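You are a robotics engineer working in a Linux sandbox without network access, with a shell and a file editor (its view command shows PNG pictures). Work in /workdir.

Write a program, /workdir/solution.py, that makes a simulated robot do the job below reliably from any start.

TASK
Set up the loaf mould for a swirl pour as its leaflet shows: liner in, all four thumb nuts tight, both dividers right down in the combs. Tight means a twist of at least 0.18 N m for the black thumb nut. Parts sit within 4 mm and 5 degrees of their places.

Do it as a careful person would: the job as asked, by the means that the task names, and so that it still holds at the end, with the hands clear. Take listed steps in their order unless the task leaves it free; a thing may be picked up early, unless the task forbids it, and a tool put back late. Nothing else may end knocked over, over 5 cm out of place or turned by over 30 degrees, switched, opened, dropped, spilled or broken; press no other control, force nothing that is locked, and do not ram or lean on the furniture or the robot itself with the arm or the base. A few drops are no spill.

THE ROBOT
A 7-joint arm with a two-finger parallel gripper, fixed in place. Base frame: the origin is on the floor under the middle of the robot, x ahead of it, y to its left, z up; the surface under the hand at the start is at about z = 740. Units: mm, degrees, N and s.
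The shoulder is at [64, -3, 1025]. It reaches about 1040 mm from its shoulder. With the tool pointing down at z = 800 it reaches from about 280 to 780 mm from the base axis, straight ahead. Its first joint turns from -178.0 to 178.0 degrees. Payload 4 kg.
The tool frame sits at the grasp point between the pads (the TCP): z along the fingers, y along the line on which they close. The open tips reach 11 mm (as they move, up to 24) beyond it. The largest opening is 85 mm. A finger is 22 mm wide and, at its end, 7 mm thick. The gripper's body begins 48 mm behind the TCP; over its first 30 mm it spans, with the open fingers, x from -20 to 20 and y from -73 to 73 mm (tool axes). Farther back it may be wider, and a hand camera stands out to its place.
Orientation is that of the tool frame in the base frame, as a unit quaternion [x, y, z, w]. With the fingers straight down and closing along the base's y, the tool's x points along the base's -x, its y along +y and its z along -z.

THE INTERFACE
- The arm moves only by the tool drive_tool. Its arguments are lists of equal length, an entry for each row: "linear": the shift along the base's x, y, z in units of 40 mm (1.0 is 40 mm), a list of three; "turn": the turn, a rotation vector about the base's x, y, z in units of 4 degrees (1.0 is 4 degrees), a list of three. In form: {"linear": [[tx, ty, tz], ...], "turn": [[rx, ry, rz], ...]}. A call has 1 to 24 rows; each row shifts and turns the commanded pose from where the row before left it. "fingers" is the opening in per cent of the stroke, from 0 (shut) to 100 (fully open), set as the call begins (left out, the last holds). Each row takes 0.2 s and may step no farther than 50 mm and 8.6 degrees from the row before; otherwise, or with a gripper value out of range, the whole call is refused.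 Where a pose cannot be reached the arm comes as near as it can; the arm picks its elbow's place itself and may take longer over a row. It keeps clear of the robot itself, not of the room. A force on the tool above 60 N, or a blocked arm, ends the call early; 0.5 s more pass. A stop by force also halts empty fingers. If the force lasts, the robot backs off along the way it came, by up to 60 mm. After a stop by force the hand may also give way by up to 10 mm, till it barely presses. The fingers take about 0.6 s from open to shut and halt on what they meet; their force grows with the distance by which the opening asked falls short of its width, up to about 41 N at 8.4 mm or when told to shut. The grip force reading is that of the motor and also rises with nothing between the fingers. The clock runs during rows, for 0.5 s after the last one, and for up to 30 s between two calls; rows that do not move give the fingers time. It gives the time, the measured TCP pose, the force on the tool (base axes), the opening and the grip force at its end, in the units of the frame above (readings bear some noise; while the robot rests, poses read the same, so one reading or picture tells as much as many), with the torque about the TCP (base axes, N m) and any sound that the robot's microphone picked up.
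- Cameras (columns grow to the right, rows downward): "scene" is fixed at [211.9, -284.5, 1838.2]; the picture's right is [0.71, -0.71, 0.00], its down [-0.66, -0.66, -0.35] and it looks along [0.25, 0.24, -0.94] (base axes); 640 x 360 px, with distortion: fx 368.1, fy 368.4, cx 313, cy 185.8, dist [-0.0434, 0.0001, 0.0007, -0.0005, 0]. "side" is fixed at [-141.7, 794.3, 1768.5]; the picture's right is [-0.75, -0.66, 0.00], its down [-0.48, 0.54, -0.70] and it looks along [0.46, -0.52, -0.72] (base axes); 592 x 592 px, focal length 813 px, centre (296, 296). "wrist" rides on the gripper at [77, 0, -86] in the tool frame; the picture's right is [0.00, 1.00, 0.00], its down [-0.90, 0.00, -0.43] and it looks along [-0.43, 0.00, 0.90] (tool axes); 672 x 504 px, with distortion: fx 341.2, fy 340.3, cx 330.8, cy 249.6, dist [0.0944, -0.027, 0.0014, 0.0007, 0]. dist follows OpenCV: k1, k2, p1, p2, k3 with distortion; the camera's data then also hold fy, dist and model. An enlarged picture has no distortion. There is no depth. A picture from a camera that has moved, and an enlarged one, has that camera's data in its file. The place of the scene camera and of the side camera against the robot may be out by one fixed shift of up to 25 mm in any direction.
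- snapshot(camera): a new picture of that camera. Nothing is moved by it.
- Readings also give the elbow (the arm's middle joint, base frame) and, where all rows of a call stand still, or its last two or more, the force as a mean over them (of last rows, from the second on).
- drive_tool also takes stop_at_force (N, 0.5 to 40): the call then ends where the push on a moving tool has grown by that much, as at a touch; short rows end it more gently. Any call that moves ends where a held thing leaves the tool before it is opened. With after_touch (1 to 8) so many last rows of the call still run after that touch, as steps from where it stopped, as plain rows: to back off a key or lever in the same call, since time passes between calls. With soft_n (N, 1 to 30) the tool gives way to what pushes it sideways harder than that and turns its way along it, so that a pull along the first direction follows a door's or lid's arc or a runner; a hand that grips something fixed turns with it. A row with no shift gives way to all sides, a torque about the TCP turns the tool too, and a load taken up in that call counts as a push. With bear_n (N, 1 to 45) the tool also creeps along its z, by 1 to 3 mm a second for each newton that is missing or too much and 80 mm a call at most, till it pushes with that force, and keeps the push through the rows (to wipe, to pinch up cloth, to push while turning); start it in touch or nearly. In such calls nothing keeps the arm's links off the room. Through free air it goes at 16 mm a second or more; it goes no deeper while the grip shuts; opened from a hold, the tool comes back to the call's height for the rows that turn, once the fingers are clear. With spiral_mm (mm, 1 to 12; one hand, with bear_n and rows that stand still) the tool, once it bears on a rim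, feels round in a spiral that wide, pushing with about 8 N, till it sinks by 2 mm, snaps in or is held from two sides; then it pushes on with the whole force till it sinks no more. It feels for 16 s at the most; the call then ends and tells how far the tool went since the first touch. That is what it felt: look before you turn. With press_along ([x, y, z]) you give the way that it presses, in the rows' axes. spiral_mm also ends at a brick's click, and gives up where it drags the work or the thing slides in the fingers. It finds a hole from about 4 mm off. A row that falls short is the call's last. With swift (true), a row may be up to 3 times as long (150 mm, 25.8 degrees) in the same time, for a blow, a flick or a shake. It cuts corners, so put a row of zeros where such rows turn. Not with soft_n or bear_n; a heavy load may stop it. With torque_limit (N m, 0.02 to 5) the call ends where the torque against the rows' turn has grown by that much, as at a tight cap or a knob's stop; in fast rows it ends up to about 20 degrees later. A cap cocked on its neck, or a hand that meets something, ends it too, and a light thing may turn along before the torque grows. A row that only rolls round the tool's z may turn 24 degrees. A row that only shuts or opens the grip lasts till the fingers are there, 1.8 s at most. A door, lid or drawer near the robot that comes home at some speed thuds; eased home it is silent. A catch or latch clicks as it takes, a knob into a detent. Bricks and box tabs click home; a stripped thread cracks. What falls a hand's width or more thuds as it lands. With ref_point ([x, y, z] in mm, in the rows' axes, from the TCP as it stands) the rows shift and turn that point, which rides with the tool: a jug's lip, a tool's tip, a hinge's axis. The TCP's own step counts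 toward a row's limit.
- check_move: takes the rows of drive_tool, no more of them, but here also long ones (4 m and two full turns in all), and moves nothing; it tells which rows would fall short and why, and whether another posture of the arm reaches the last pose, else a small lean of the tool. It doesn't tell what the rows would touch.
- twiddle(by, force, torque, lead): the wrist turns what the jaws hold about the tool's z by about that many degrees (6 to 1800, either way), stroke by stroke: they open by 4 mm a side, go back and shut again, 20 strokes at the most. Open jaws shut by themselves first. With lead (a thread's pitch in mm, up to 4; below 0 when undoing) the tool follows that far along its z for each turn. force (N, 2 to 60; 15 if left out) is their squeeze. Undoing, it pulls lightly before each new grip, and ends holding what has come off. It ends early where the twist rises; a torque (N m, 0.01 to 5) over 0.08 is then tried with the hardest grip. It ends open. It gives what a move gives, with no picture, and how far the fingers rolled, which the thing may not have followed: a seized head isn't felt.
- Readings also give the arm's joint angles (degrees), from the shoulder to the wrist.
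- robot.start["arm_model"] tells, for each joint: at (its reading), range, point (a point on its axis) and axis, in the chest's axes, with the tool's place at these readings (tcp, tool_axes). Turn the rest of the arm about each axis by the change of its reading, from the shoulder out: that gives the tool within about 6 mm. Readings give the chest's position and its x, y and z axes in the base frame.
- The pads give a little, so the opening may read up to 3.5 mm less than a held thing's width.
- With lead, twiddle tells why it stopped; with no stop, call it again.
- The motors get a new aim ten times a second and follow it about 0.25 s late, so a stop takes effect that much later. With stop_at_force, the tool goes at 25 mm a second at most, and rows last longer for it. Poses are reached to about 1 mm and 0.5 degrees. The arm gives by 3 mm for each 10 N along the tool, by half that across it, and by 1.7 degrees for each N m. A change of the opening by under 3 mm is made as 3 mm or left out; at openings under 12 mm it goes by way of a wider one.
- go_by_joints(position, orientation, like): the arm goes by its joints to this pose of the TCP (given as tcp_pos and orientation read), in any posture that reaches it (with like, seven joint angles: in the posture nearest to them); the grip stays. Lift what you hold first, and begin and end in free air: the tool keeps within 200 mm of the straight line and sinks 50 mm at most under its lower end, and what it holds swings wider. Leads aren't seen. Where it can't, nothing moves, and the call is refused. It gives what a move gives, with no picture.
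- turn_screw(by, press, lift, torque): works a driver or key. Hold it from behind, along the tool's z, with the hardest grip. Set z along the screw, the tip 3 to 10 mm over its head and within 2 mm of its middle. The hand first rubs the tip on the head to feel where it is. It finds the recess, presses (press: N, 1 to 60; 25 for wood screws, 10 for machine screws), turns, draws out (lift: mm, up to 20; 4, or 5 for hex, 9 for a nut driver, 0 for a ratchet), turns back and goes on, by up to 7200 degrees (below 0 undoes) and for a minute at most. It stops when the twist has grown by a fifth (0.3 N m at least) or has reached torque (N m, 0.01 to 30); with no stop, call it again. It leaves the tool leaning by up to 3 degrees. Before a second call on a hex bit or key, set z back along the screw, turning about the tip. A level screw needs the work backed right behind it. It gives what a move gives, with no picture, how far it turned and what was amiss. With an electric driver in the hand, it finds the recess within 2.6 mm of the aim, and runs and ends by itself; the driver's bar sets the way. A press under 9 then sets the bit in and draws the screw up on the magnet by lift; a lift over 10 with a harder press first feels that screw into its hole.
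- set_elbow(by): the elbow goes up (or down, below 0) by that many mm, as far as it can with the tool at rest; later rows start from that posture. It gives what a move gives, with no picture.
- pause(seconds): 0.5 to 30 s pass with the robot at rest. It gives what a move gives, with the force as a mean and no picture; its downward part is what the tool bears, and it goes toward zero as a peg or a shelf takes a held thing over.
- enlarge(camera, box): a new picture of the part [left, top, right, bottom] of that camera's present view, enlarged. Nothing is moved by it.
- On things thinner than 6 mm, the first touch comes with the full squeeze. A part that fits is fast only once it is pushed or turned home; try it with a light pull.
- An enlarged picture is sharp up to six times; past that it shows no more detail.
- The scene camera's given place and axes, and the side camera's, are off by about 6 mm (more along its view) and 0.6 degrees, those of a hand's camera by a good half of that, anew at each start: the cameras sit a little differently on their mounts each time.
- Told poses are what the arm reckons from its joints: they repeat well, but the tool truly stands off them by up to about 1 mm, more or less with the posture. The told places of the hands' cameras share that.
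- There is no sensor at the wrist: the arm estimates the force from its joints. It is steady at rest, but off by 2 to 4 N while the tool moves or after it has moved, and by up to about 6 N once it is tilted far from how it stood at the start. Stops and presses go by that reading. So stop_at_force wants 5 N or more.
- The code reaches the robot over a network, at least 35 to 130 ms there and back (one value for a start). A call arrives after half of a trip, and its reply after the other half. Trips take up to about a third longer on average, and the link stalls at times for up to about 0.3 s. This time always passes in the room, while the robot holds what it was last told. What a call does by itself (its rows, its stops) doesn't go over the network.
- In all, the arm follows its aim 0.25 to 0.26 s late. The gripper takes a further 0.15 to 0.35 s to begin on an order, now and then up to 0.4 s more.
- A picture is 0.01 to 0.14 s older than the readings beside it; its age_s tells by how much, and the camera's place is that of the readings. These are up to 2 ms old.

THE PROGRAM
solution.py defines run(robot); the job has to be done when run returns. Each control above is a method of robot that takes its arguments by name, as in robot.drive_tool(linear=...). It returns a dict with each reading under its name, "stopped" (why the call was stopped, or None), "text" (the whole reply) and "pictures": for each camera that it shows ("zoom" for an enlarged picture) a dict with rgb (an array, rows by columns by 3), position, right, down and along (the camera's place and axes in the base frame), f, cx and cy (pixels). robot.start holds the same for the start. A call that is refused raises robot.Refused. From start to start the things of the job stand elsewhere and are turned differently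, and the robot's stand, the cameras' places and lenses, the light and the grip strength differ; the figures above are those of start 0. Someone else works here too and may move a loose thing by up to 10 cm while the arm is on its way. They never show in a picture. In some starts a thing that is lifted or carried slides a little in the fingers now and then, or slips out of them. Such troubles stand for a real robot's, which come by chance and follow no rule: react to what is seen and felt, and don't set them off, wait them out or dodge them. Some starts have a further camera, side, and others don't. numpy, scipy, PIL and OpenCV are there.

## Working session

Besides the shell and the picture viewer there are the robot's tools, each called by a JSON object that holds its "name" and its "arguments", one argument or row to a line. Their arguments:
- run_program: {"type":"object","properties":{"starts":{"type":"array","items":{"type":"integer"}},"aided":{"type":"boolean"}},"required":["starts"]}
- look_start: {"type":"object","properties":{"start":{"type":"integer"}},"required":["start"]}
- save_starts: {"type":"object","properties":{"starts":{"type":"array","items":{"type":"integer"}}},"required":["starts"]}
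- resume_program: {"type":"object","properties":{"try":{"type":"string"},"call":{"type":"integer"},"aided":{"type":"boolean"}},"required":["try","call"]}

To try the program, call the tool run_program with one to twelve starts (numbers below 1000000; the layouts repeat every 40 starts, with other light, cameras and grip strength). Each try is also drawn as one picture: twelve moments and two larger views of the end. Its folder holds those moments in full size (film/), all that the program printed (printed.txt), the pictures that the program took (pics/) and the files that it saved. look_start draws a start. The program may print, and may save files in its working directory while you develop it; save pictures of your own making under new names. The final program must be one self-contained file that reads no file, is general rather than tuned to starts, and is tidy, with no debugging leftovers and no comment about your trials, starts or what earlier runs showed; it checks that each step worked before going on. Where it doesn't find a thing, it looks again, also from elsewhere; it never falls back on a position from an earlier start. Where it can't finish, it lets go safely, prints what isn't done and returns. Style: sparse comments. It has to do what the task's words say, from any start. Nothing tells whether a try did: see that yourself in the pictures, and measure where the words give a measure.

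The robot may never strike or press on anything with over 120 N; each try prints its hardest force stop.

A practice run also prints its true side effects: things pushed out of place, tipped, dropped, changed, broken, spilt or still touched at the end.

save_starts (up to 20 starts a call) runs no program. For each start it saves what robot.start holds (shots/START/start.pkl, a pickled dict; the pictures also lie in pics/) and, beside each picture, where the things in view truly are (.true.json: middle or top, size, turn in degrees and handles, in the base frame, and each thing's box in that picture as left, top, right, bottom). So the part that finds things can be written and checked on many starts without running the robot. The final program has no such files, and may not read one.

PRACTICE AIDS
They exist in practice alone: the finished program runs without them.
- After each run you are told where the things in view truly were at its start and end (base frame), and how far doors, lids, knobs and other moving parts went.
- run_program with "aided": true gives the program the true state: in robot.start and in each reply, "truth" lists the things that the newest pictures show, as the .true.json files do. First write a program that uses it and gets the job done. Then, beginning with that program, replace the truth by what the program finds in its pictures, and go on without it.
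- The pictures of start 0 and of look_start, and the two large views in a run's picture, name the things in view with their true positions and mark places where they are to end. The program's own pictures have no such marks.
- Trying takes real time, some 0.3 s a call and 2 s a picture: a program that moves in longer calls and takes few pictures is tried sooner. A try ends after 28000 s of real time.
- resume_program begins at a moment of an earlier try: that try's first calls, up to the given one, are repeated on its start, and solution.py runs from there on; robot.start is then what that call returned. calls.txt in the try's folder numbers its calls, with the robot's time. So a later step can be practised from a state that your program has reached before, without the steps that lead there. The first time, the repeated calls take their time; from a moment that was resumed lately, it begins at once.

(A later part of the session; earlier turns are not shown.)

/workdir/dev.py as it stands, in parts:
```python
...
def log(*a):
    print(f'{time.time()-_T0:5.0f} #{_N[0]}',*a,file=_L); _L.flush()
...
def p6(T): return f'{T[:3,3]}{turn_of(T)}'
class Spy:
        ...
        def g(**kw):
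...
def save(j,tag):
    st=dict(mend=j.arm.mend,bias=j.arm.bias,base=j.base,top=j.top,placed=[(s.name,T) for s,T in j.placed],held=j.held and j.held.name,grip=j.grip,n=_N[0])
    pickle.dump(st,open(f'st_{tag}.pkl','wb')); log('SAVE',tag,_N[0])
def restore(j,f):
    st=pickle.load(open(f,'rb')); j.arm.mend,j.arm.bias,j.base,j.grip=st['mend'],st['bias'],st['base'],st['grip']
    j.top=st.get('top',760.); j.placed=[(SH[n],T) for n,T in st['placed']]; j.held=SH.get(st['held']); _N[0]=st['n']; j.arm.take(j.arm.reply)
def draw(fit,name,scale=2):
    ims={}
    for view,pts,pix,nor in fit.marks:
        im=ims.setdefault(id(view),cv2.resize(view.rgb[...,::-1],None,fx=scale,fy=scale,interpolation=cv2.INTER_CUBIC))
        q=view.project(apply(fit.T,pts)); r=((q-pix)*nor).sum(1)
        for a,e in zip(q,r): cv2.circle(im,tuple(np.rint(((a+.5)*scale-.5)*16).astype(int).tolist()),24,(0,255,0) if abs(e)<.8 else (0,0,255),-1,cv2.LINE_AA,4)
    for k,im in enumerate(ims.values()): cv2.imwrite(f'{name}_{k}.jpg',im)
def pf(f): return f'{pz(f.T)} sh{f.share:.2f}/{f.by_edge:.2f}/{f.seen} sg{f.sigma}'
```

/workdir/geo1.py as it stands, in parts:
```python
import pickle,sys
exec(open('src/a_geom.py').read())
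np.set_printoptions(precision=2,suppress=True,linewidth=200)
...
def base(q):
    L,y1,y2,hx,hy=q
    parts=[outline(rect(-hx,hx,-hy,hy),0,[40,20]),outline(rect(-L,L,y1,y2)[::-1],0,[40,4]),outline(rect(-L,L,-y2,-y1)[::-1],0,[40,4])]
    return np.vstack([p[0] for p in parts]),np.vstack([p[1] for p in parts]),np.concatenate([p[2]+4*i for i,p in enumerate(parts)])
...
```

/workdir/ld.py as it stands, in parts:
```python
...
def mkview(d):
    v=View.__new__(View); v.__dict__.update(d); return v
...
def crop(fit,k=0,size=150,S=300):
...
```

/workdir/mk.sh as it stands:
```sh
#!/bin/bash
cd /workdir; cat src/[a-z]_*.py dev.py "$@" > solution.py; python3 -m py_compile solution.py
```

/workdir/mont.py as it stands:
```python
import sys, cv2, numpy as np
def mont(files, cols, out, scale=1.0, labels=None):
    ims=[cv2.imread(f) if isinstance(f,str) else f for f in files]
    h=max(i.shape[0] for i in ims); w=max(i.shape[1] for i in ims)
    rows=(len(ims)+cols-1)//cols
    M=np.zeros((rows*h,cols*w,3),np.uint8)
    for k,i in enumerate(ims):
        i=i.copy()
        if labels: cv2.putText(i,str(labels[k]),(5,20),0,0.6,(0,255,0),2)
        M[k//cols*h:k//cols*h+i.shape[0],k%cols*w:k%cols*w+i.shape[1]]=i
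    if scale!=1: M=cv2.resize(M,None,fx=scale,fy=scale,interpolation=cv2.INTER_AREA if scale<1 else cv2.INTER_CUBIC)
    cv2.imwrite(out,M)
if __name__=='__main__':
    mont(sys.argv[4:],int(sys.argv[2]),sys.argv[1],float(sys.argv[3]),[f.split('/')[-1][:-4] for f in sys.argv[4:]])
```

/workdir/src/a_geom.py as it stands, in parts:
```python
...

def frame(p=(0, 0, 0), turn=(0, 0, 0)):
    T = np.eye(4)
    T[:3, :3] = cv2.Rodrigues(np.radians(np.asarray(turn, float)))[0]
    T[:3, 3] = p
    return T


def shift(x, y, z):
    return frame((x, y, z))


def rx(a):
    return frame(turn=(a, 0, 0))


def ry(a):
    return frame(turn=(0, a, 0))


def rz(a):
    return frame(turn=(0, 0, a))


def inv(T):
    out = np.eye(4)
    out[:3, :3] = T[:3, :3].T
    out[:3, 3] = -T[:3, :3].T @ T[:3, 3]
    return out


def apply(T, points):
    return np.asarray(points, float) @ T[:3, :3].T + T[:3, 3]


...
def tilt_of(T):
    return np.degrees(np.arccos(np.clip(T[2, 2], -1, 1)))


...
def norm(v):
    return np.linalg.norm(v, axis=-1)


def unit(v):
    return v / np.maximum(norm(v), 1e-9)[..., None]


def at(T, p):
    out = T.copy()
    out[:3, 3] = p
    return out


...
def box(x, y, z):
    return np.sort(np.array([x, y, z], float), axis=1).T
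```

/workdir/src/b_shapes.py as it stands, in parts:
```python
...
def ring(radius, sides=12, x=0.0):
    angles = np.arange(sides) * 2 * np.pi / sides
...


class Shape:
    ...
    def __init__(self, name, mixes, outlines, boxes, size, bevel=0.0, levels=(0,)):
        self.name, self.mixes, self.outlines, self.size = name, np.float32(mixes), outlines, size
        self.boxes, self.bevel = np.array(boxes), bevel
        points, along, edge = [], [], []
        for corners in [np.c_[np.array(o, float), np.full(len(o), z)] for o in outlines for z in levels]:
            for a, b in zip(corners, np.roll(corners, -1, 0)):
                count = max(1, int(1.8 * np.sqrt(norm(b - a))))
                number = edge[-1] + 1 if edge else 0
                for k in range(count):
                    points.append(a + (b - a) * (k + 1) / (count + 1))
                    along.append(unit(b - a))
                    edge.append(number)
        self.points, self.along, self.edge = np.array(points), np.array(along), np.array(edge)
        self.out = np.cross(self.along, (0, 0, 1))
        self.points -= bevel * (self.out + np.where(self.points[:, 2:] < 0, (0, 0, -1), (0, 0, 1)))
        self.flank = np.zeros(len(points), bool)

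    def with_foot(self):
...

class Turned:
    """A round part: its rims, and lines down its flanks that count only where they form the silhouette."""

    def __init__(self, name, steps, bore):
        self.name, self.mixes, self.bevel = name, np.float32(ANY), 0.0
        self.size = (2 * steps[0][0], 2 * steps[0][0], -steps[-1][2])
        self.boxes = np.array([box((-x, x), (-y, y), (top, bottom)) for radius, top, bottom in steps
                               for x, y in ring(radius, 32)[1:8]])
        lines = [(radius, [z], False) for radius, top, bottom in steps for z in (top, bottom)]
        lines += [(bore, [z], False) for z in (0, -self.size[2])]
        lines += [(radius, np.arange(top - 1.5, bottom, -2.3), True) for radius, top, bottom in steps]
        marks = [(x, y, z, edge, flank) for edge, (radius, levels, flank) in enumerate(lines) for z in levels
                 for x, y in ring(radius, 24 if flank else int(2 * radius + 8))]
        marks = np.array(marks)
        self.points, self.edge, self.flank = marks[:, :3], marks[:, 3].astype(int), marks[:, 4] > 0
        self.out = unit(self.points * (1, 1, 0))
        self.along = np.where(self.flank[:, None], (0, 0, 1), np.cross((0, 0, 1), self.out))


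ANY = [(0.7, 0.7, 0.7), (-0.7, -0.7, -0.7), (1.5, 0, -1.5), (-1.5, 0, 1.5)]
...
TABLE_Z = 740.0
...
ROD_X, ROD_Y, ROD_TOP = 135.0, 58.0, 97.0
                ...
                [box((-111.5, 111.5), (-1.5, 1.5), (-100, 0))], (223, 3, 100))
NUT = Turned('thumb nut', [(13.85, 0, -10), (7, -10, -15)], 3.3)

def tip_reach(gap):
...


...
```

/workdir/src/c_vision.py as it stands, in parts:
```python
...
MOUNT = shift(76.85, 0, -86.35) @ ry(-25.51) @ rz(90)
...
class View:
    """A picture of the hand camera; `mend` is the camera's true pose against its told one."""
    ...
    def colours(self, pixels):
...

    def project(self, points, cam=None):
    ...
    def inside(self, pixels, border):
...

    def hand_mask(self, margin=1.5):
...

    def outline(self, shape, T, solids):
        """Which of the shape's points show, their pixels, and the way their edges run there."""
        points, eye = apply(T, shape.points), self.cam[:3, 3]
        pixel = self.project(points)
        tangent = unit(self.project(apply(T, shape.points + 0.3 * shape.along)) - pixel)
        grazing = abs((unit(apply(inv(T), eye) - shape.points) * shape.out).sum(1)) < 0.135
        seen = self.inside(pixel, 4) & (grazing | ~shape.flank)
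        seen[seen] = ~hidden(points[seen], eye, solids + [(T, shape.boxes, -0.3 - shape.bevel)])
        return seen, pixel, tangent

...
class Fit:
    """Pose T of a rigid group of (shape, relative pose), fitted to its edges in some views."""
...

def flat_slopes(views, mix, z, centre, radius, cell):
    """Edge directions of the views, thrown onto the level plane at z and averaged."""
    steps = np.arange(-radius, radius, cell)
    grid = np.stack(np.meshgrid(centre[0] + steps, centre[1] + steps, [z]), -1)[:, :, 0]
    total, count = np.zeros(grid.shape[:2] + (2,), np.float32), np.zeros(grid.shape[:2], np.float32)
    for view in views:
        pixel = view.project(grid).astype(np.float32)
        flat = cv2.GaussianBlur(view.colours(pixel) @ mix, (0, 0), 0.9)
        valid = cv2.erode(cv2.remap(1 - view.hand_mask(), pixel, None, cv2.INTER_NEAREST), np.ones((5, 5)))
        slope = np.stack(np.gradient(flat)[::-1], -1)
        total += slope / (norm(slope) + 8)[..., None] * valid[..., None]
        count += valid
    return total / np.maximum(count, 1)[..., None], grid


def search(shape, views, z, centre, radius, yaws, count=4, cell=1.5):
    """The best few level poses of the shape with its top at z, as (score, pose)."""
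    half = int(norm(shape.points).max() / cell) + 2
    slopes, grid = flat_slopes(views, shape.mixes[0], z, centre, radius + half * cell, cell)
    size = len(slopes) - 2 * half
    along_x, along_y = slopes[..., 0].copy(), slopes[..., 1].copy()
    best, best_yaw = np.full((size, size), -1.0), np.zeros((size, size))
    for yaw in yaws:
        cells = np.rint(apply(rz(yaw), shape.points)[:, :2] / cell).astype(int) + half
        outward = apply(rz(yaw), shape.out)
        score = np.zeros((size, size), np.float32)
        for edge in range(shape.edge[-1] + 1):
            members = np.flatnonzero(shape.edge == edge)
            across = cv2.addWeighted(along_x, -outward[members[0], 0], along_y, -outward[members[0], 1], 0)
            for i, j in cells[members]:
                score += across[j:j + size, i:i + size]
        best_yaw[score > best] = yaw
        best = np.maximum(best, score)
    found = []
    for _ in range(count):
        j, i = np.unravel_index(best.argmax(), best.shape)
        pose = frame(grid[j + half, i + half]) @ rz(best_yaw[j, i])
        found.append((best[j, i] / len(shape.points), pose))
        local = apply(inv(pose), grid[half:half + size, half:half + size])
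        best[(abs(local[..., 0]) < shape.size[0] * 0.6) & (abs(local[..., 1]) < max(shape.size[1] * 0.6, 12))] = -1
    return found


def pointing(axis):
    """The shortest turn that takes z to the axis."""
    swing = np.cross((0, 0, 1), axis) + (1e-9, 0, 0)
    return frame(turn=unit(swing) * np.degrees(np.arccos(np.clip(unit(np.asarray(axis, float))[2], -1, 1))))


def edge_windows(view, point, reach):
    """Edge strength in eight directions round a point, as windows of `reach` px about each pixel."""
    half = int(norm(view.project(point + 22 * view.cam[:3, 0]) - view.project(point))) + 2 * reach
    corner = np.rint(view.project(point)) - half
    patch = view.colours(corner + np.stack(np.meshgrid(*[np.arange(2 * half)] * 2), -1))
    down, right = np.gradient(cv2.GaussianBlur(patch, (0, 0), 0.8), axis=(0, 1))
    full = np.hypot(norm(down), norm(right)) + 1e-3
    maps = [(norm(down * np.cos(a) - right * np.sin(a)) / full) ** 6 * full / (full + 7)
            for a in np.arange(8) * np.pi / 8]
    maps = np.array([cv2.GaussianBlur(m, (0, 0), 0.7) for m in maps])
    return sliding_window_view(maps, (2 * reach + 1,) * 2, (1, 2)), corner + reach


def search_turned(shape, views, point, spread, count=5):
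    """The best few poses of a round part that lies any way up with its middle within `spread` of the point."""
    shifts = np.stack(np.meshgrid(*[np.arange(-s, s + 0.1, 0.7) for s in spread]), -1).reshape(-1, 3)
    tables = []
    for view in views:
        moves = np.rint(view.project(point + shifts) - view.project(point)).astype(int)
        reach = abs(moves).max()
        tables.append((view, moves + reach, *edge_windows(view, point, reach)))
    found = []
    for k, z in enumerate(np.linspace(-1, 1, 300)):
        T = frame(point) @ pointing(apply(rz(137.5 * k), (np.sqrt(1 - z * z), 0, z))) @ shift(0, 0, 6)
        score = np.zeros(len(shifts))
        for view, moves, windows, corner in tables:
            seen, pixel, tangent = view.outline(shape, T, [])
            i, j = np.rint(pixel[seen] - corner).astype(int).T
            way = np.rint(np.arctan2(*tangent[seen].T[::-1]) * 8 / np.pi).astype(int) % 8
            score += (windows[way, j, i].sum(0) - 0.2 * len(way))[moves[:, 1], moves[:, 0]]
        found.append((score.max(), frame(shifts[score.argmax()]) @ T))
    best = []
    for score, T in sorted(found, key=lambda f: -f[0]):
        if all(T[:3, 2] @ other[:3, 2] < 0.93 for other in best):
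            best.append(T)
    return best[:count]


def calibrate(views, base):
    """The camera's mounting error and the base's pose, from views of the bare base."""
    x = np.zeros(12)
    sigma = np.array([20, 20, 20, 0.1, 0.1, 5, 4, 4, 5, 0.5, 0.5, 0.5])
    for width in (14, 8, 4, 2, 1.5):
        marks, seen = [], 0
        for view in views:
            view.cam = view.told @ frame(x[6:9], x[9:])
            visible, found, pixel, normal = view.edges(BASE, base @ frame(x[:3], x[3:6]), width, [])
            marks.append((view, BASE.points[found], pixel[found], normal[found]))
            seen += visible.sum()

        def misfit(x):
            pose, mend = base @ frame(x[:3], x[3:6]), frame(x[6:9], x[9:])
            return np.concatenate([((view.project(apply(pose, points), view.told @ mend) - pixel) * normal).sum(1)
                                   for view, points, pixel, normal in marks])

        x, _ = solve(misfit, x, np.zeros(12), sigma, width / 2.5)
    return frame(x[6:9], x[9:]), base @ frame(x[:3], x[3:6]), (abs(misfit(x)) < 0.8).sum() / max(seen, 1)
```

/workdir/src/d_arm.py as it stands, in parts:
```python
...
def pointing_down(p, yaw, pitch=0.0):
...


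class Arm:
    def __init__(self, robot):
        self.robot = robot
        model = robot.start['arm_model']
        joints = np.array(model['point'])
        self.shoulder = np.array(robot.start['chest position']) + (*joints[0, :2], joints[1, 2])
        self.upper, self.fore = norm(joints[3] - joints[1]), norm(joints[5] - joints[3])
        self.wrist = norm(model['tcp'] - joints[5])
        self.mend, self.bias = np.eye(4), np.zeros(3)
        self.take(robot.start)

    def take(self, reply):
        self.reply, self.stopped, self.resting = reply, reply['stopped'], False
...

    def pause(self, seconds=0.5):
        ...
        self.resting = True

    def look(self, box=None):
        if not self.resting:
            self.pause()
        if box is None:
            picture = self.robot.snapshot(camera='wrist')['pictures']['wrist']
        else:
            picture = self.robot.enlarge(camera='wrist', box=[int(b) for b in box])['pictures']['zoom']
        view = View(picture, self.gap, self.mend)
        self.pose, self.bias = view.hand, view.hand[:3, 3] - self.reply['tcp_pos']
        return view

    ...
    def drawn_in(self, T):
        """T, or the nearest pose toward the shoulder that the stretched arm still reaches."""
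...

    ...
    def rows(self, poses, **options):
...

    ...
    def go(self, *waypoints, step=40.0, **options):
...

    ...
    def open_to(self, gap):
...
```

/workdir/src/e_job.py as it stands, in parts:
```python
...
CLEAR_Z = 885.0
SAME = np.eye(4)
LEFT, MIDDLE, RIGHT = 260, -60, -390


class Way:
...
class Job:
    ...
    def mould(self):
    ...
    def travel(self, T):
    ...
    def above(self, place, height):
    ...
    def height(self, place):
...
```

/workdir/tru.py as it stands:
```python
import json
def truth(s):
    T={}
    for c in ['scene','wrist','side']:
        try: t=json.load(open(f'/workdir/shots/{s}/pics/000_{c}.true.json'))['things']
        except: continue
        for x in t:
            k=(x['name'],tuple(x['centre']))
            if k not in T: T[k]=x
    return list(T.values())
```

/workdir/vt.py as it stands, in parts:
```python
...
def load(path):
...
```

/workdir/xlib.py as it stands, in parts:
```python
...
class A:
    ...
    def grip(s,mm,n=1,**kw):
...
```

```bash
cd /workdir && python3 - <<'E'
import re
p='src/b_shapes.py'; s=open(p).read()
s=s.replace('''        self.flank = np.zeros(len(points), bool)
''','''
    def facing(self, eye):
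        return True
''')
a=s.index('class Turned'); b=s.index('ANY = [')
s=s[:a]+'''class Nut:
    """A twelve-sided knob on a round boss: its rims, and the lines down its flanks that make the silhouette."""

    name, size, bevel = 'thumb nut', (28, 28, 15), 0.0

    def __init__(self):
        self.mixes = np.float32(ANY)
        self.boxes = np.array([box((-x, x), (-y, y), z) for radius, z in ((13.6, (0, -10)), (7, (-10, -15)))
                               for x, y in ring(radius, 32)[1:8]])
        marks = []
        for edge, (radius, sides, z, face) in enumerate(((14, 12, 0, 1), (14, 12, -10, -1), (7, 16, -15, -1),
                                                         (3.4, 12, 0, 1), (3.4, 12, -15, -1))):
            corners = np.c_[ring(radius, sides), np.full(sides, z)]
            for a, b in zip(corners, np.roll(corners, -1, 0)):
                out = np.cross(unit(b - a), (0, 0, 1))
                faces = (out if radius > 5 else (0, 0, face), (0, 0, face))
                marks += [(edge, a + (b - a) * u, unit(b - a), out, faces) for u in ((.25, .75) if radius > 10 else (.5,))]
        for edge, radius, sides, levels in ((5, 14, 12, (-1.5, -5, -8.5)), (6, 7, 16, (-11.5, -13.5))):
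            for out in np.c_[ring(1, sides), np.zeros(sides)]:
                faces = [apply(rz(s * 180 / sides), out) for s in (-1, 1)]
                marks += [(edge, radius * out + (0, 0, z), (0, 0, 1), out, faces) for z in levels]
        self.edge, self.points, self.along, self.out, self.faces = (np.array(m) for m in zip(*marks))

    def facing(self, eye):
        sight = unit(eye - self.points)
        lit = (self.faces * sight[:, None]).sum(2)
        return np.where(self.edge < 5, lit.max(1) > 0.08, (lit.prod(1) < 0) & (abs(sight[:, 2]) < 0.9))


'''+s[b:]
s=s.replace("NUT = Turned('thumb nut', [(13.85, 0, -10), (7, -10, -15)], 3.3)","NUT = Nut()")
open(p,'w').write(s)
p='src/c_vision.py'; s=open(p).read()
s=s.replace('''        grazing = abs((unit(apply(inv(T), eye) - shape.points) * shape.out).sum(1)) < 0.135
        seen = self.inside(pixel, 4) & (grazing | ~shape.flank)
''','''        seen = self.inside(pixel, 4) & shape.facing(apply(inv(T), eye))
''')
a=s.index('def pointing(axis'); b=s.index('def calibrate(')
s=s[:a]+'''def edge_windows(view, point, reach):
    """Sharp edges round a point in eight directions, as a window for each pixel: every second one within `reach`."""
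    half = int(norm(view.project(point + 22 * view.cam[:3, 0]) - view.project(point))) + 2 * reach
    corner = np.rint(view.project(point)) - half
    patch = view.colours(corner + np.stack(np.meshgrid(*[np.arange(2 * half)] * 2), -1))
    down, right = np.gradient(cv2.GaussianBlur(patch, (0, 0), 0.9), axis=(0, 1))
    full = np.hypot(norm(down), norm(right)) + 1e-3
    sharp = np.maximum(full - cv2.GaussianBlur(full, (0, 0), 2.5), 0)
    maps = [(norm(down * np.cos(a) - right * np.sin(a)) / full) ** 6 * sharp / (sharp + 3)
            for a in np.arange(8) * np.pi / 8]
    maps = np.array([cv2.GaussianBlur(cv2.dilate(m, np.ones((3, 3))), (0, 0), 1.2) for m in maps])
    return sliding_window_view(maps, (2 * reach + 1,) * 2, (1, 2))[..., ::2, ::2], corner + reach


def search_nut(views, point, spread):
    """The fit of a nut that lies any way up with its middle within `spread` of the point."""
    shifts = np.stack(np.meshgrid(*[np.arange(-s, s + 0.1, 0.7) for s in spread]), -1).reshape(-1, 3)
    tables = []
    for view in views:
        moves = np.rint((view.project(point + shifts) - view.project(point)) / 2).astype(int)
        reach = abs(moves).max()
        tables.append((view, moves + reach, *edge_windows(view, point, 2 * reach)))
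    found = []
    for tilt in np.arange(0, 181, 10):
        for yaw in np.linspace(0, 360, 1 + int(44 * np.sin(np.radians(tilt))), endpoint=False):
            T = frame(point) @ rz(yaw) @ ry(tilt) @ shift(0, 0, 6)
            score = np.zeros(len(shifts))
            for view, moves, windows, corner in tables:
                seen, pixel, tangent = view.outline(NUT, T, [])
                i, j = np.rint(pixel[seen] - corner).astype(int).T
                way = np.rint(np.arctan2(*tangent[seen].T[::-1]) * 8 / np.pi).astype(int) % 8
                score += (windows[way, j, i].sum(0) - 0.2 * len(way))[moves[:, 1], moves[:, 0]]
            found.append((score.max(), frame(shifts[score.argmax()]) @ T))
    best = []
    for _, T in sorted(found, key=lambda f: -f[0]):
        if len(best) < 4 and all(T[:3, 2] @ other[:3, 2] < 0.9 for other in best):
            best.append(T)
    fits = [Fit([(NUT, SAME)], T @ rz(spin), views, (1.5, 1.5, 1.5, 5, 5, 8), widths=(5, 3, 2, 2))
            for T in best for spin in (0, 10, 20)]
    DBG[:] = fits
    return max(fits, key=lambda fit: fit.seen * (fit.share - 0.5))
DBG = []


'''+s[b:]
open(p,'w').write(s)
E
cat > t2.py <<'E'
exec(open('ld.py').read())
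ims=[]
rng=np.random.default_rng(0)
for s in (16,21,25,29,31,3):
    D=pickle.load(open(f'runs/022_start{s}/nuts.pkl','rb'))
    for t,P in zip(D['truth'],D['near']):
        V=[mkview(z) for z in P]
        t0=time.time()
        c=np.array(t['centre'])+rng.uniform(-4,4,3)*(1,1,0); c[2]=755
        f=search_nut(V,c,(8,8,9)); t1=time.time()
        print(s,t['centre'],t['tilt'],'|',apply(f.T,(0,0,-7.5))-t['centre'],f'{tilt_of(f.T):.1f} {f.share:.2f}/{f.seen} |',' '.join(f'{tilt_of(g.T):.0f}:{g.seen*(g.share-.5):.0f}' for g in DBG),f'{t1-t0:.1f}')
        ims+=[crop(f,0,S=200),crop(f,1,S=200)]
mont(ims,8,'v/a.png')
E
python3 t2.py
```

```text
16 [347.0, -597.0, 753.0] 90 | [-0.51 -0.35  0.7 ] 89.9 0.92/133 | 90:51 90:53 90:56 90:7 90:9 90:12 61:-20 62:-17 59:-13 119:-15 119:-9 119:-17 1.5
16 [422.0, -577.0, 758.0] 0 | [0.06 0.04 1.45] 0.7 0.98/90 | 0:40 0:40 1:42 1:41 1:43 1:43 38:3 40:1 40:0 159:-15 160:-19 160:-10 1.3
16 [518.0, -585.0, 750.0] 25 | [-0.3  -0.54 -0.1 ] 24.3 0.95/100 | 24:43 24:41 24:45 156:7 157:5 158:0 19:-4 20:-7 19:-5 28:-7 28:-9 29:-10 1.6
16 [565.0, -582.0, 750.0] 24 | [ 0.17 -0.9  -0.03] 23.8 0.93/98 | 24:41 24:40 24:42 19:-12 18:-7 19:-3 156:3 156:3 156:5 18:2 17:0 18:-1 1.5
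21 [383.0, -513.0, 747.0] 180 | [-0.13  1.02  0.99] 179.9 0.95/120 | 180:54 180:53 180:53 16:7 15:5 15:2 13:5 12:6 12:6 41:-6 37:-4 39:-2 1.3
21 [443.0, -477.0, 758.0] 0 | [-0.57  1.01  0.69] 0.1 0.97/92 | 0:43 0:43 0:41 26:1 29:2 29:-1 27:0 28:2 27:1 162:-16 159:-18 160:-15 1.5
21 [509.0, -437.0, 758.0] 0 | [-0.69  1.37  0.86] 0.2 1.00/92 | 0:45 0:44 0:46 27:5 27:4 28:4 29:0 29:9 28:0 21:5 26:-3 19:5 1.5
21 [591.0, -493.0, 753.0] 90 | [-0.13  0.78  0.57] 90.0 0.94/130 | 90:57 90:53 90:54 90:12 90:12 90:12 60:-8 59:-11 59:-8 118:-10 120:-15 119:-14 1.4
25 [408.0, -601.0, 747.0] 180 | [ 1.44 -0.47 -0.9 ] 179.9 0.93/124 | 180:47 180:51 180:53 16:5 15:0 16:7 16:8 16:2 15:9 11:-6 13:-10 16:-12 1.3
25 [459.0, -538.0, 758.0] 0 | [ 1.28 -0.69 -0.93] 0.7 1.00/91 | 1:46 1:45 1:45 28:3 28:4 28:1 29:1 29:3 28:-2 1:43 1:44 1:44 1.4
25 [526.0, -540.0, 758.0] 0 | [ 1.32 -0.25 -1.22] 0.1 0.99/92 | 0:44 0:44 0:45 30:5 29:4 29:2 29:3 30:4 30:2 5:36 6:30 3:45 1.6
25 [632.0, -575.0, 749.0] 24 | [ 1.52 -0.23 -0.86] 23.8 0.86/96 | 24:35 24:35 24:33 156:-1 157:-2 156:-3 18:-5 18:-7 19:-7 18:0 16:0 18:-1 1.4
29 [402.0, -517.0, 758.0] 0 | [ 0.88 -0.19  1.38] 0.2 0.96/92 | 0:41 0:42 0:40 31:4 28:8 27:2 25:4 24:2 28:3 161:-7 159:-14 164:-4 1.4
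29 [551.0, -535.0, 752.0] 52 | [0.41 0.06 0.66] 52.0 0.94/112 | 52:49 52:47 52:48 128:13 128:12 128:12 15:-7 18:-8 14:-2 20:-6 15:-2 20:-4 1.3
29 [609.0, -507.0, 758.0] 0 | [0.69 0.4  1.75] 0.1 1.00/92 | 0:45 0:46 0:42 29:3 25:7 27:4 31:1 32:1 30:1 162:-12 159:-7 159:-11 1.5
29 [686.0, -503.0, 758.0] 0 | [0.83 0.03 1.46] 0.5 0.97/88 | 0:41 1:36 0:41 31:4 31:3 27:6 28:5 30:3 30:6 158:-8 158:-11 162:-13 1.5
31 [354.0, -533.0, 758.0] 0 | [ 1.72 -0.13  0.17] 0.2 0.97/92 | 0:39 0:42 0:43 29:-1 27:0 28:2 27:3 26:-1 25:2 175:-10 173:-10 170:-22 1.4
31 [434.0, -504.0, 758.0] 0 | [ 1.29 -0.3   0.2 ] 0.1 0.99/88 | 0:43 0:43 0:38 29:1 29:-2 29:0 28:3 29:1 28:0 8:27 5:34 16:1 1.5
31 [491.0, -495.0, 758.0] 0 | [1.92 0.17 0.26] 0.2 1.00/88 | 0:44 0:44 0:43 29:1 29:0 30:1 28:2 30:1 29:-1 159:-18 159:-11 159:-13 1.5
31 [589.0, -537.0, 753.0] 90 | [2.39 0.25 0.73] 90.0 0.87/86 | 90:30 90:32 90:32 90:9 90:9 90:5 111:-21 111:-22 111:-16 13:-9 12:-16 12:-12 1.3
3 [354.0, -567.0, 758.0] 0 | [0.8  0.59 0.54] 0.1 0.97/92 | 0:41 0:43 0:43 29:0 28:0 29:-4 30:1 29:0 29:-3 159:-9 159:-11 160:-10 1.5
3 [437.0, -562.0, 758.0] 0 | [0.59 0.9  0.67] 0.2 0.96/92 | 0:41 0:42 0:41 31:3 27:1 29:4 28:0 30:2 28:1 158:-13 158:-14 159:-12 1.5
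3 [500.0, -578.0, 749.0] 24 | [0.33 0.78 0.25] 23.6 0.91/100 | 24:37 24:41 24:39 156:2 157:2 156:0 20:-5 21:-4 21:-9 30:-13 30:-13 28:-15 1.5
3 [593.0, -537.0, 758.0] 0 | [0.57 0.32 0.57] 0.6 0.99/92 | 1:45 0:44 1:45 29:5 32:5 30:3 28:2 29:2 28:2 163:-12 163:-12 157:-11 1.5
```

View /workdir/v/a.png

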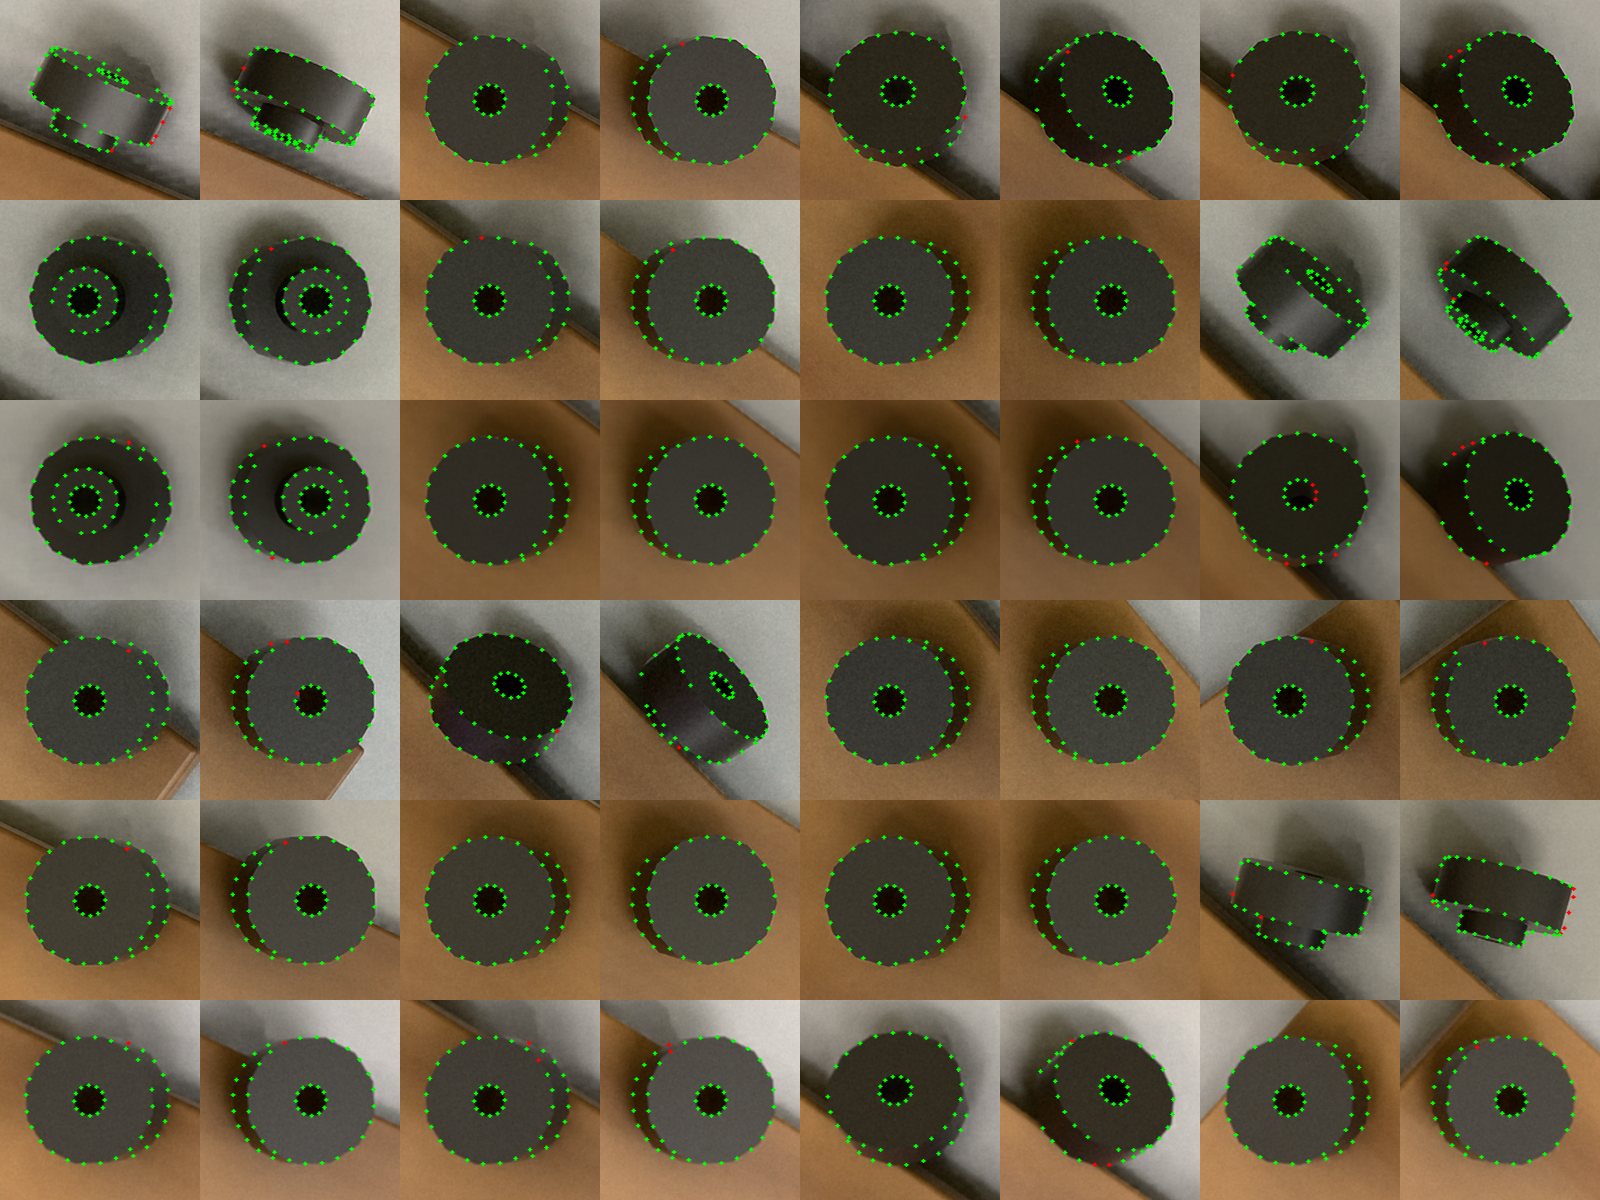

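```bash
cd /workdir && python3 - <<'E'
p='src/c_vision.py'; s=open(p).read()
a=s.index('def flat_slopes('); b=s.index('def search(')
s=s[:a]+'''def level_grid(z, centre, radius, cell):
    steps = np.arange(-radius, radius, cell)
    return np.stack(np.meshgrid(centre[0] + steps, centre[1] + steps, [z]), -1)[:, :, 0]


def flat_slopes(views, mix, grid):
    """Edge directions of the views, thrown onto a level grid and averaged."""
    total, count = np.zeros(grid.shape[:2] + (2,), np.float32), np.zeros(grid.shape[:2], np.float32)
    for view in views:
        rgb, valid = view.thrown_on(grid, 5)
        slope = np.stack(np.gradient(cv2.GaussianBlur(rgb @ mix, (0, 0), 0.9))[::-1], -1)
        total += slope / (norm(slope) + 8)[..., None] * valid[..., None]
        count += valid
    return total / np.maximum(count, 1)[..., None]


def dark_spots(views, centre, radius):
    """Places on the table where at least two views show a dark spot of a nut's size, the clearest first."""
    grid = level_grid(TABLE_Z + 17, centre, radius, 2)
    least, count = np.full(grid.shape[:2], 9.0), np.zeros(grid.shape[:2])
    for view in views:
        rgb, valid = view.thrown_on(grid, 17)
        light = np.log(cv2.GaussianBlur(rgb.max(2), (0, 0), 2) + 10)
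        around = np.sort([np.roll(light, np.rint(step).astype(int), (0, 1)) for step in ring(12.5)], 0)[2]
        least = np.where(valid, np.minimum(least, around - cv2.GaussianBlur(light, (0, 0), 2)), least)
        count += valid
    least = cv2.GaussianBlur(np.where(count > 1, least, 0), (0, 0), 1.5)
    peaks = (least == cv2.dilate(least, np.ones((15, 15)))) & (least > 0.1)
    DBG[:] = [least, np.sort(-least[peaks])]
    return list(grid[peaks][np.argsort(-least[peaks])])


'''+s[b:]
s=s.replace('''    slopes, grid = flat_slopes(views, shape.mixes[0], z, centre, radius + half * cell, cell)
''','''    grid = level_grid(z, centre, radius + half * cell, cell)
    slopes = flat_slopes(views, shape.mixes[0], grid)
''')
s=s.replace('''    def outline(self''','''    def thrown_on(self, grid, margin):
        """The colours at a grid of points, and where neither the hand nor the picture's rim is within the margin."""
        pixel = self.project(grid).astype(np.float32)
        free = cv2.remap(1 - self.hand_mask(), pixel, None, cv2.INTER_NEAREST)
        return self.colours(pixel), cv2.erode(free, np.ones((margin, margin)))

    def outline(self''')
open(p,'w').write(s)
E
cat > t3.py <<'E'
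exec(open('ld.py').read())
ims=[]
for s in (16,21,25,29,31,3):
    D=pickle.load(open(f'runs/022_start{s}/nuts.pkl','rb'))
    V=[mkview(z) for z in D['over']]
    C=dark_spots(V,(520,-430),320); N=np.array([t['centre'] for t in D['truth']])
    print(s,' '.join(f'{c[0]:.0f},{c[1]:.0f}:{-v:.2f}/{norm(N[:,:2]-c[:2]).min():.0f}' for c,v in zip(C,DBG[1])))
    ims.append(cv2.cvtColor(np.clip(DBG[0]*255+50,0,255).astype(np.uint8),cv2.COLOR_GRAY2BGR))
mont(ims,3,'v/a.png')
E
python3 t3.py
python3 - <<'E'
import sys; sys.path.insert(0,'/workdir')
from tru import truth
import numpy as np
out=[]
for s in range(40):
    T=truth(s); L=[t for t in T if 'leaflet' in t['name']]; N=np.array([t['centre'] for t in T if 'nut' in t['name']]); B=[t for t in T if 'fittings' in t['name']]
    c=[t for t in L if 'carton' in t['name']]
    out.append(f"{s}:{len(N)} xmax{N[:,0].max():.0f} leaf{c[0]['centre'][:2] if c else None}")
print('; '.join(out))
E
```

```text
16 352,-596:1.01/5 516,-584:0.97/2 566,-582:0.92/1 422,-578:0.73/1 720,-112:0.55/495 604,-456:0.24/132 404,-486:0.18/93 610,-498:0.18/95 422,-262:0.17/315 340,-366:0.17/226 428,-160:0.16/417 432,-306:0.16/271 492,-310:0.15/276 498,-268:0.14/318 426,-192:0.13/385 504,-202:0.13/383 422,-230:0.12/347 506,-174:0.12/411 328,-488:0.12/111 728,-204:0.12/412 508,-142:0.10/443 714,-254:0.10/360
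21 386,-512:0.87/3 510,-438:0.67/1 442,-476:0.63/1 592,-492:0.48/1 420,-380:0.23/100 338,-384:0.21/137 706,-676:0.19/216 422,-674:0.18/166 460,-674:0.17/178 420,-166:0.16/285 648,-674:0.15/190 508,-376:0.15/61 592,-372:0.14/105 500,-160:0.14/277 554,-248:0.14/194 522,-674:0.14/194 620,-674:0.14/183 376,-412:0.13/93 556,-674:0.12/184 548,-404:0.12/51 716,-150:0.12/354 712,-470:0.12/123 330,-480:0.11/62 718,-122:0.11/378
25 632,-574:1.00/1 412,-594:0.81/8 528,-544:0.71/4 460,-542:0.69/4 470,-254:0.19/284 574,-294:0.19/251 550,-190:0.19/351 472,-142:0.18/396 550,-166:0.18/375 622,-340:0.18/222 472,-188:0.17/350 476,-466:0.17/74 644,-470:0.15/106 550,-226:0.14/315 550,-252:0.14/289 486,-292:0.13/247 604,-496:0.12/84 398,-464:0.12/96
29 688,-506:0.82/4 612,-510:0.73/4 552,-536:0.71/1 404,-518:0.67/2 654,-304:0.22/202 502,-426:0.21/120 620,-252:0.20/255 378,-726:0.20/210 412,-726:0.18/209 420,-422:0.16/97 514,-212:0.15/310 670,-434:0.15/71 668,-726:0.13/224 736,-726:0.13/229 594,-148:0.12/359 626,-726:0.12/205 628,-460:0.11/51 590,-430:0.11/79 466,-364:0.11/166 580,-726:0.11/193 520,-300:0.11/225 636,-186:0.11/321 594,-210:0.10/297 332,-530:0.10/71 550,-726:0.10/191
31 592,-534:0.86/4 494,-498:0.65/4 354,-534:0.60/1 438,-506:0.60/4 396,-194:0.23/312 420,-436:0.21/69 382,-232:0.18/277 456,-246:0.18/251 730,-146:0.17/416 732,-724:0.15/235 524,-190:0.14/307 562,-724:0.14/189 340,-440:0.13/94 474,-210:0.13/286 484,-168:0.12/327 410,-142:0.12/362 388,-724:0.12/194 626,-724:0.12/191 534,-144:0.12/354 548,-456:0.11/69 654,-724:0.11/198 486,-724:0.11/213 590,-426:0.11/111 552,-300:0.11/204 716,-202:0.11/358
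3 500,-576:0.92/2 596,-538:0.71/3 438,-562:0.66/1 356,-566:0.60/2 718,-112:0.50/443 338,-352:0.19/216 732,-198:0.17/366 402,-476:0.15/93 410,-142:0.14/421 402,-194:0.14/370 488,-144:0.13/407 472,-256:0.13/306 476,-226:0.12/332 464,-296:0.12/267 482,-184:0.11/370 324,-476:0.11/96 516,-248:0.11/299 524,-200:0.11/344 530,-498:0.10/74
0:4 xmax558 leafNone; 1:4 xmax678 leafNone; 2:4 xmax553 leafNone; 3:4 xmax593 leafNone; 4:4 xmax670 leaf[891.0, -250.0]; 5:4 xmax612 leafNone; 6:4 xmax621 leafNone; 7:4 xmax652 leafNone; 8:4 xmax697 leafNone; 9:4 xmax700 leafNone; 10:4 xmax637 leafNone; 11:4 xmax699 leafNone; 12:4 xmax705 leafNone; 13:4 xmax545 leafNone; 14:4 xmax542 leaf[791.0, -250.0]; 15:4 xmax709 leafNone; 16:4 xmax565 leafNone; 17:4 xmax661 leafNone; 18:4 xmax587 leafNone; 19:4 xmax582 leafNone; 20:4 xmax600 leafNone; 21:4 xmax591 leafNone; 22:4 xmax614 leafNone; 23:4 xmax586 leafNone; 24:4 xmax695 leafNone; 25:4 xmax632 leafNone; 26:4 xmax582 leaf[841.0, -350.0]; 27:4 xmax696 leafNone; 28:4 xmax647 leafNone; 29:4 xmax686 leafNone; 30:4 xmax538 leaf[791.0, -300.0]; 31:4 xmax589 leafNone; 32:4 xmax722 leafNone; 33:4 xmax564 leafNone; 34:4 xmax655 leafNone; 35:4 xmax708 leaf[891.0, -200.0]; 36:4 xmax524 leafNone; 37:4 xmax677 leafNone; 38:4 xmax741 leafNone; 39:4 xmax557 leafNone
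```

View /workdir/v/a.png

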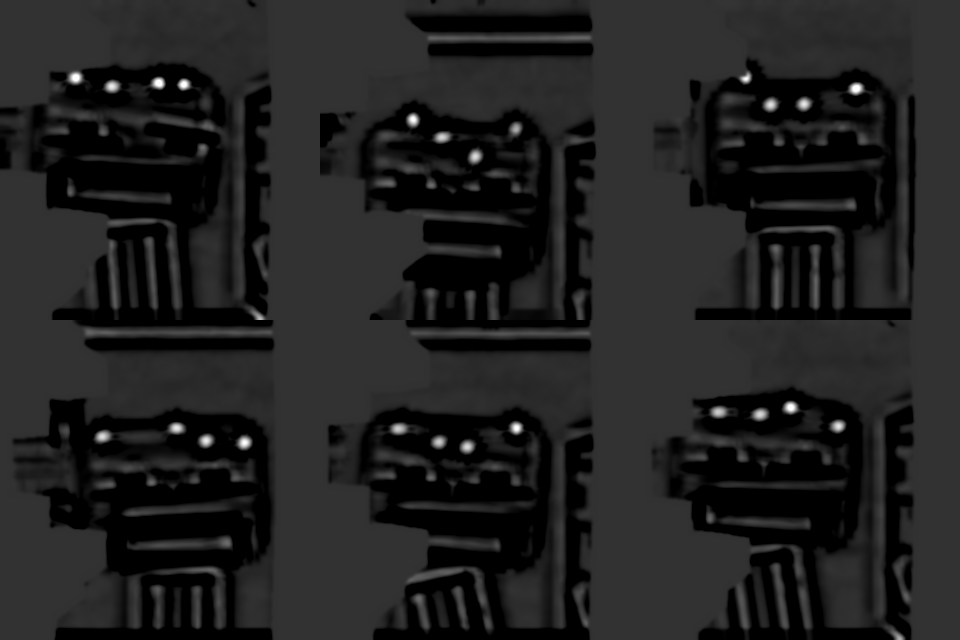

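```bash
cd /workdir && python3 - <<'E'
p='src/c_vision.py'; s=open(p).read()
s=s.replace("for step in ring(12.5)], 0)[2]","for step in ring(12.5)], 0)[1]")
s=s.replace("    least = cv2.GaussianBlur(np.where(count > 1, least, 0), (0, 0), 1.5)\n","    least = cv2.GaussianBlur(np.where((count > 1) & (norm(grid[..., :2] - centre) < radius - 26), least, 0), (0, 0), 1.5)\n")
open(p,'w').write(s)
p='src/d_arm.py'; s=open(p).read()
a=s.index('    def look('); b=s.index('        view = View(picture, self.gap')
s=s[:a]+'''    def look(self, point=None):
        """A picture from the hand; with a point, enlarged to about 4 px a millimetre there."""
        if not self.resting:
            self.pause()
        if point is None:
            picture = self.robot.snapshot(camera='wrist')['pictures']['wrist']
        else:
            camera, full = self.pose @ MOUNT @ self.mend, np.array(self.lens.rgb.shape[1::-1])
            half = full / 2 * min(self.lens.f[0] / 4 / apply(inv(camera), point)[2], 0.9)
            middle = np.clip(self.lens.project(point, camera), half, full - half)
            part = np.r_[middle - half, middle + half].astype(int).tolist()
            picture = self.robot.enlarge(camera='wrist', box=part)['pictures']['zoom']
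'''+s[b:]
s=s.replace("        self.take(robot.start)\n","        self.take(robot.start)\n        self.lens = View(robot.start['pictures']['wrist'], self.gap, self.mend)\n")
open(p,'w').write(s)
p='src/e_job.py'; s=open(p).read()
s=s.replace("SAME = np.eye(4)\n","")
open(p,'w').write(s)
p='src/a_geom.py'; s=open(p).read()
s=s.replace("def frame(","SAME = np.eye(4)\n\n\ndef frame(",1)
open(p,'w').write(s)
E
python3 t3.py | cut -c1-170
cat > e12.py <<'E'
def run(robot):
    robot=Spy(robot); j=Job(robot); a=j.arm; restore(j,'/workdir/runs/019_start0/st_done7.pkl')
    def shot(t):
        v=a.look(apply(a.pose,(0,0,24))); cv2.imwrite(t+'.jpg',v.rgb[...,::-1]); return v
    n=np.array([417,-447,755.]); az=np.degrees(np.arctan2(n[1],n[0]-60)); V=[]
    for side in (-100,100):
        j.travel(a.drawn_in(frame(n)@rz(az)@pointing_down((-32,side,155),0,25.5))); V.append(a.look(n))
    f=search_nut(V,n,(8,8,9)); log(pf(f)); n=f.T[:3,3]
    G=pointing_down((0,0,tip_reach(27)-10),0)
    j.travel(shift(*n)@shift(0,0,30)@G); a.open_to(43); a.go(shift(*n)@G,stop_at_force=8); a.open_to(0)
    j.held=NUT; j.grip=inv(G); a.go(shift(0,0,30)@a.pose)
    P=shift(ROD_X,-ROD_Y,ROD_TOP+15); P=inv(j.base)@at(SAME,(j.base@P)[:3,3])
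    j.travel(j.above(P,15))
    for h in (15,4):
        v=shot(f'h{h}')
        f=max((Fit([(NUT,SAME)],v.hand@j.grip@rz(s),[v],(2,.5,1,1,3,8),widths=(8,4,2,2)) for s in (0,10,20)),key=lambda f:f.share); draw(f,f'n{h}')
        j.grip=inv(v.hand)@f.T; log('grip',p6(rx(180)@j.grip),pf(f)); j.grip=at(inv(G),j.grip[:3,3])
        m=Fit(j.mould(),j.base,[a.look()],(3,3,.3,.05,.05,1)); j.base=m.T; log(pf(m),'REL',p6(inv(j.base@P)@a.pose@j.grip))
        a.go(j.above(P,4 if h>4 else 2))
    save(j,'nut')
    a.go(j.above(P,-8),stop_at_force=6,step=2); log('height',j.height(P)); shot('a')
    a.rows([a.pose]*5,bear_n=6); log('height',j.height(P)); shot('b')
    a.go(rz(0)@a.pose@rz(-140),bear_n=6); log('height',j.height(P))
    for k in range(3):
        a.go(a.pose@rz(95),bear_n=6); log('height',j.height(P)); 
    shot('c')
    a.go(shift(0,0,5)@a.pose,stop_at_force=6,step=1); log('height',j.height(P)); shot('d')
    a.pause()
E
./mk.sh e12.py
```

```text
16 350,-596:0.92/3 518,-584:0.85/1 566,-582:0.82/1 422,-578:0.66/1 404,-488:0.15/91 612,-500:0.14/95 422,-262:0.12/315 604,-454:0.10/134
21 386,-512:0.82/3 510,-438:0.64/1 444,-476:0.51/1 592,-492:0.42/1 338,-384:0.20/137 420,-382:0.13/98
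25 632,-574:0.92/1 412,-594:0.76/8 528,-542:0.68/3 460,-542:0.65/4 472,-254:0.15/284 476,-466:0.13/74 644,-470:0.13/106 622,-340:0.13/222 576,-294:0.10/251
29 688,-506:0.79/4 612,-510:0.70/4 552,-534:0.65/1 404,-520:0.57/4 652,-306:0.16/200 618,-252:0.16/255 500,-426:0.13/120 418,-422:0.13/96 514,-212:0.13/310
31 592,-534:0.77/4 494,-498:0.62/4 438,-506:0.56/4 356,-534:0.50/2 398,-194:0.16/312 420,-436:0.16/69 342,-440:0.10/94
3 500,-576:0.86/2 596,-538:0.67/3 440,-562:0.60/3 358,-568:0.52/4 340,-354:0.14/213 402,-476:0.11/93
```

{"name": "resume_program", "arguments": {
  "try": "019_start0",
  "call": 215,
  "aided": true
}}

```text
start 0: the program ran to its end; ended at 389 s after 37 calls; force stops 0; side effects: lm nut1 is still touched; picture: runs/023_start0/film.png
truly, at the start (base frame, mm): grooved mould base middle [476.0, -32.0, 798.0], turned -95.0 degrees; purple mould liner middle [452.0, -275.0, 787.0], turned -90.0 degrees; long mould wall middle [419.0, 380.0, 789.0], turned 1.0 degrees; short mould wall middle [356.0, 186.0, 785.0], turned -89.0 degrees; red comb clamp middle [369.0, -373.0, 758.0], turned -90.0 degrees; swirl divider middle [420.0, 284.0, 801.0], turned 1.0 degrees; long mould wall middle [419.0, 330.0, 789.0], turned 1.0 degrees; short mould wall middle [486.0, 188.0, 785.0], turned -89.0 degrees; red comb clamp middle [535.0, -373.0, 758.0], turned -90.0 degrees; swirl divider middle [420.0, 239.0, 801.0], turned 1.0 degrees; black thumb nut middle [364.0, -438.0, 758.0], turned -76.0 degrees; black thumb nut middle [417.0, -447.0, 758.0], turned 0.0 degrees; black thumb nut middle [499.0, -483.0, 752.0], turned 162.0 degrees; black thumb nut middle [558.0, -487.0, 750.0], turned -63.0 degrees; slotted parts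 board middle [420.0, 282.0, 753.0], turned -89.0 degrees
truly, at the end (base frame, mm): grooved mould base middle [475.0, -34.0, 798.0], turned -96.0 degrees; purple mould liner middle [474.0, -32.0, 796.0], turned -6.0 degrees; long mould wall middle [435.0, -30.0, 790.0], turned -96.0 degrees; red comb clamp middle [486.0, 87.0, 836.0], turned -95.0 degrees; swirl divider middle [420.0, 284.0, 801.0], turned 1.0 degrees; long mould wall middle [514.0, -38.0, 790.0], turned 84.0 degrees; short mould wall middle [487.0, 89.0, 794.0], turned -96.0 degrees; red comb clamp middle [464.0, -153.0, 836.0], turned 84.0 degrees; swirl divider middle [420.0, 239.0, 801.0], turned 1.0 degrees; black thumb nut middle [364.0, -438.0, 758.0], turned -76.0 degrees; black thumb nut middle [546.0, 96.0, 856.0], turned 78.0 degrees; black thumb nut middle [499.0, -483.0, 752.0], turned 162.0 degrees; black thumb nut middle [558.0, -487.0, 750.0], turned -63.0 degrees; slotted parts board middle [420.0, 282.0, 753.0], turned -89.0 degrees; loaf mould leaflet middle [749.0, 263.0, 873.0], turned -84.0 degrees; carton leaflet middle [791.0, -250.0, 873.0], turned -90.0 degrees
```

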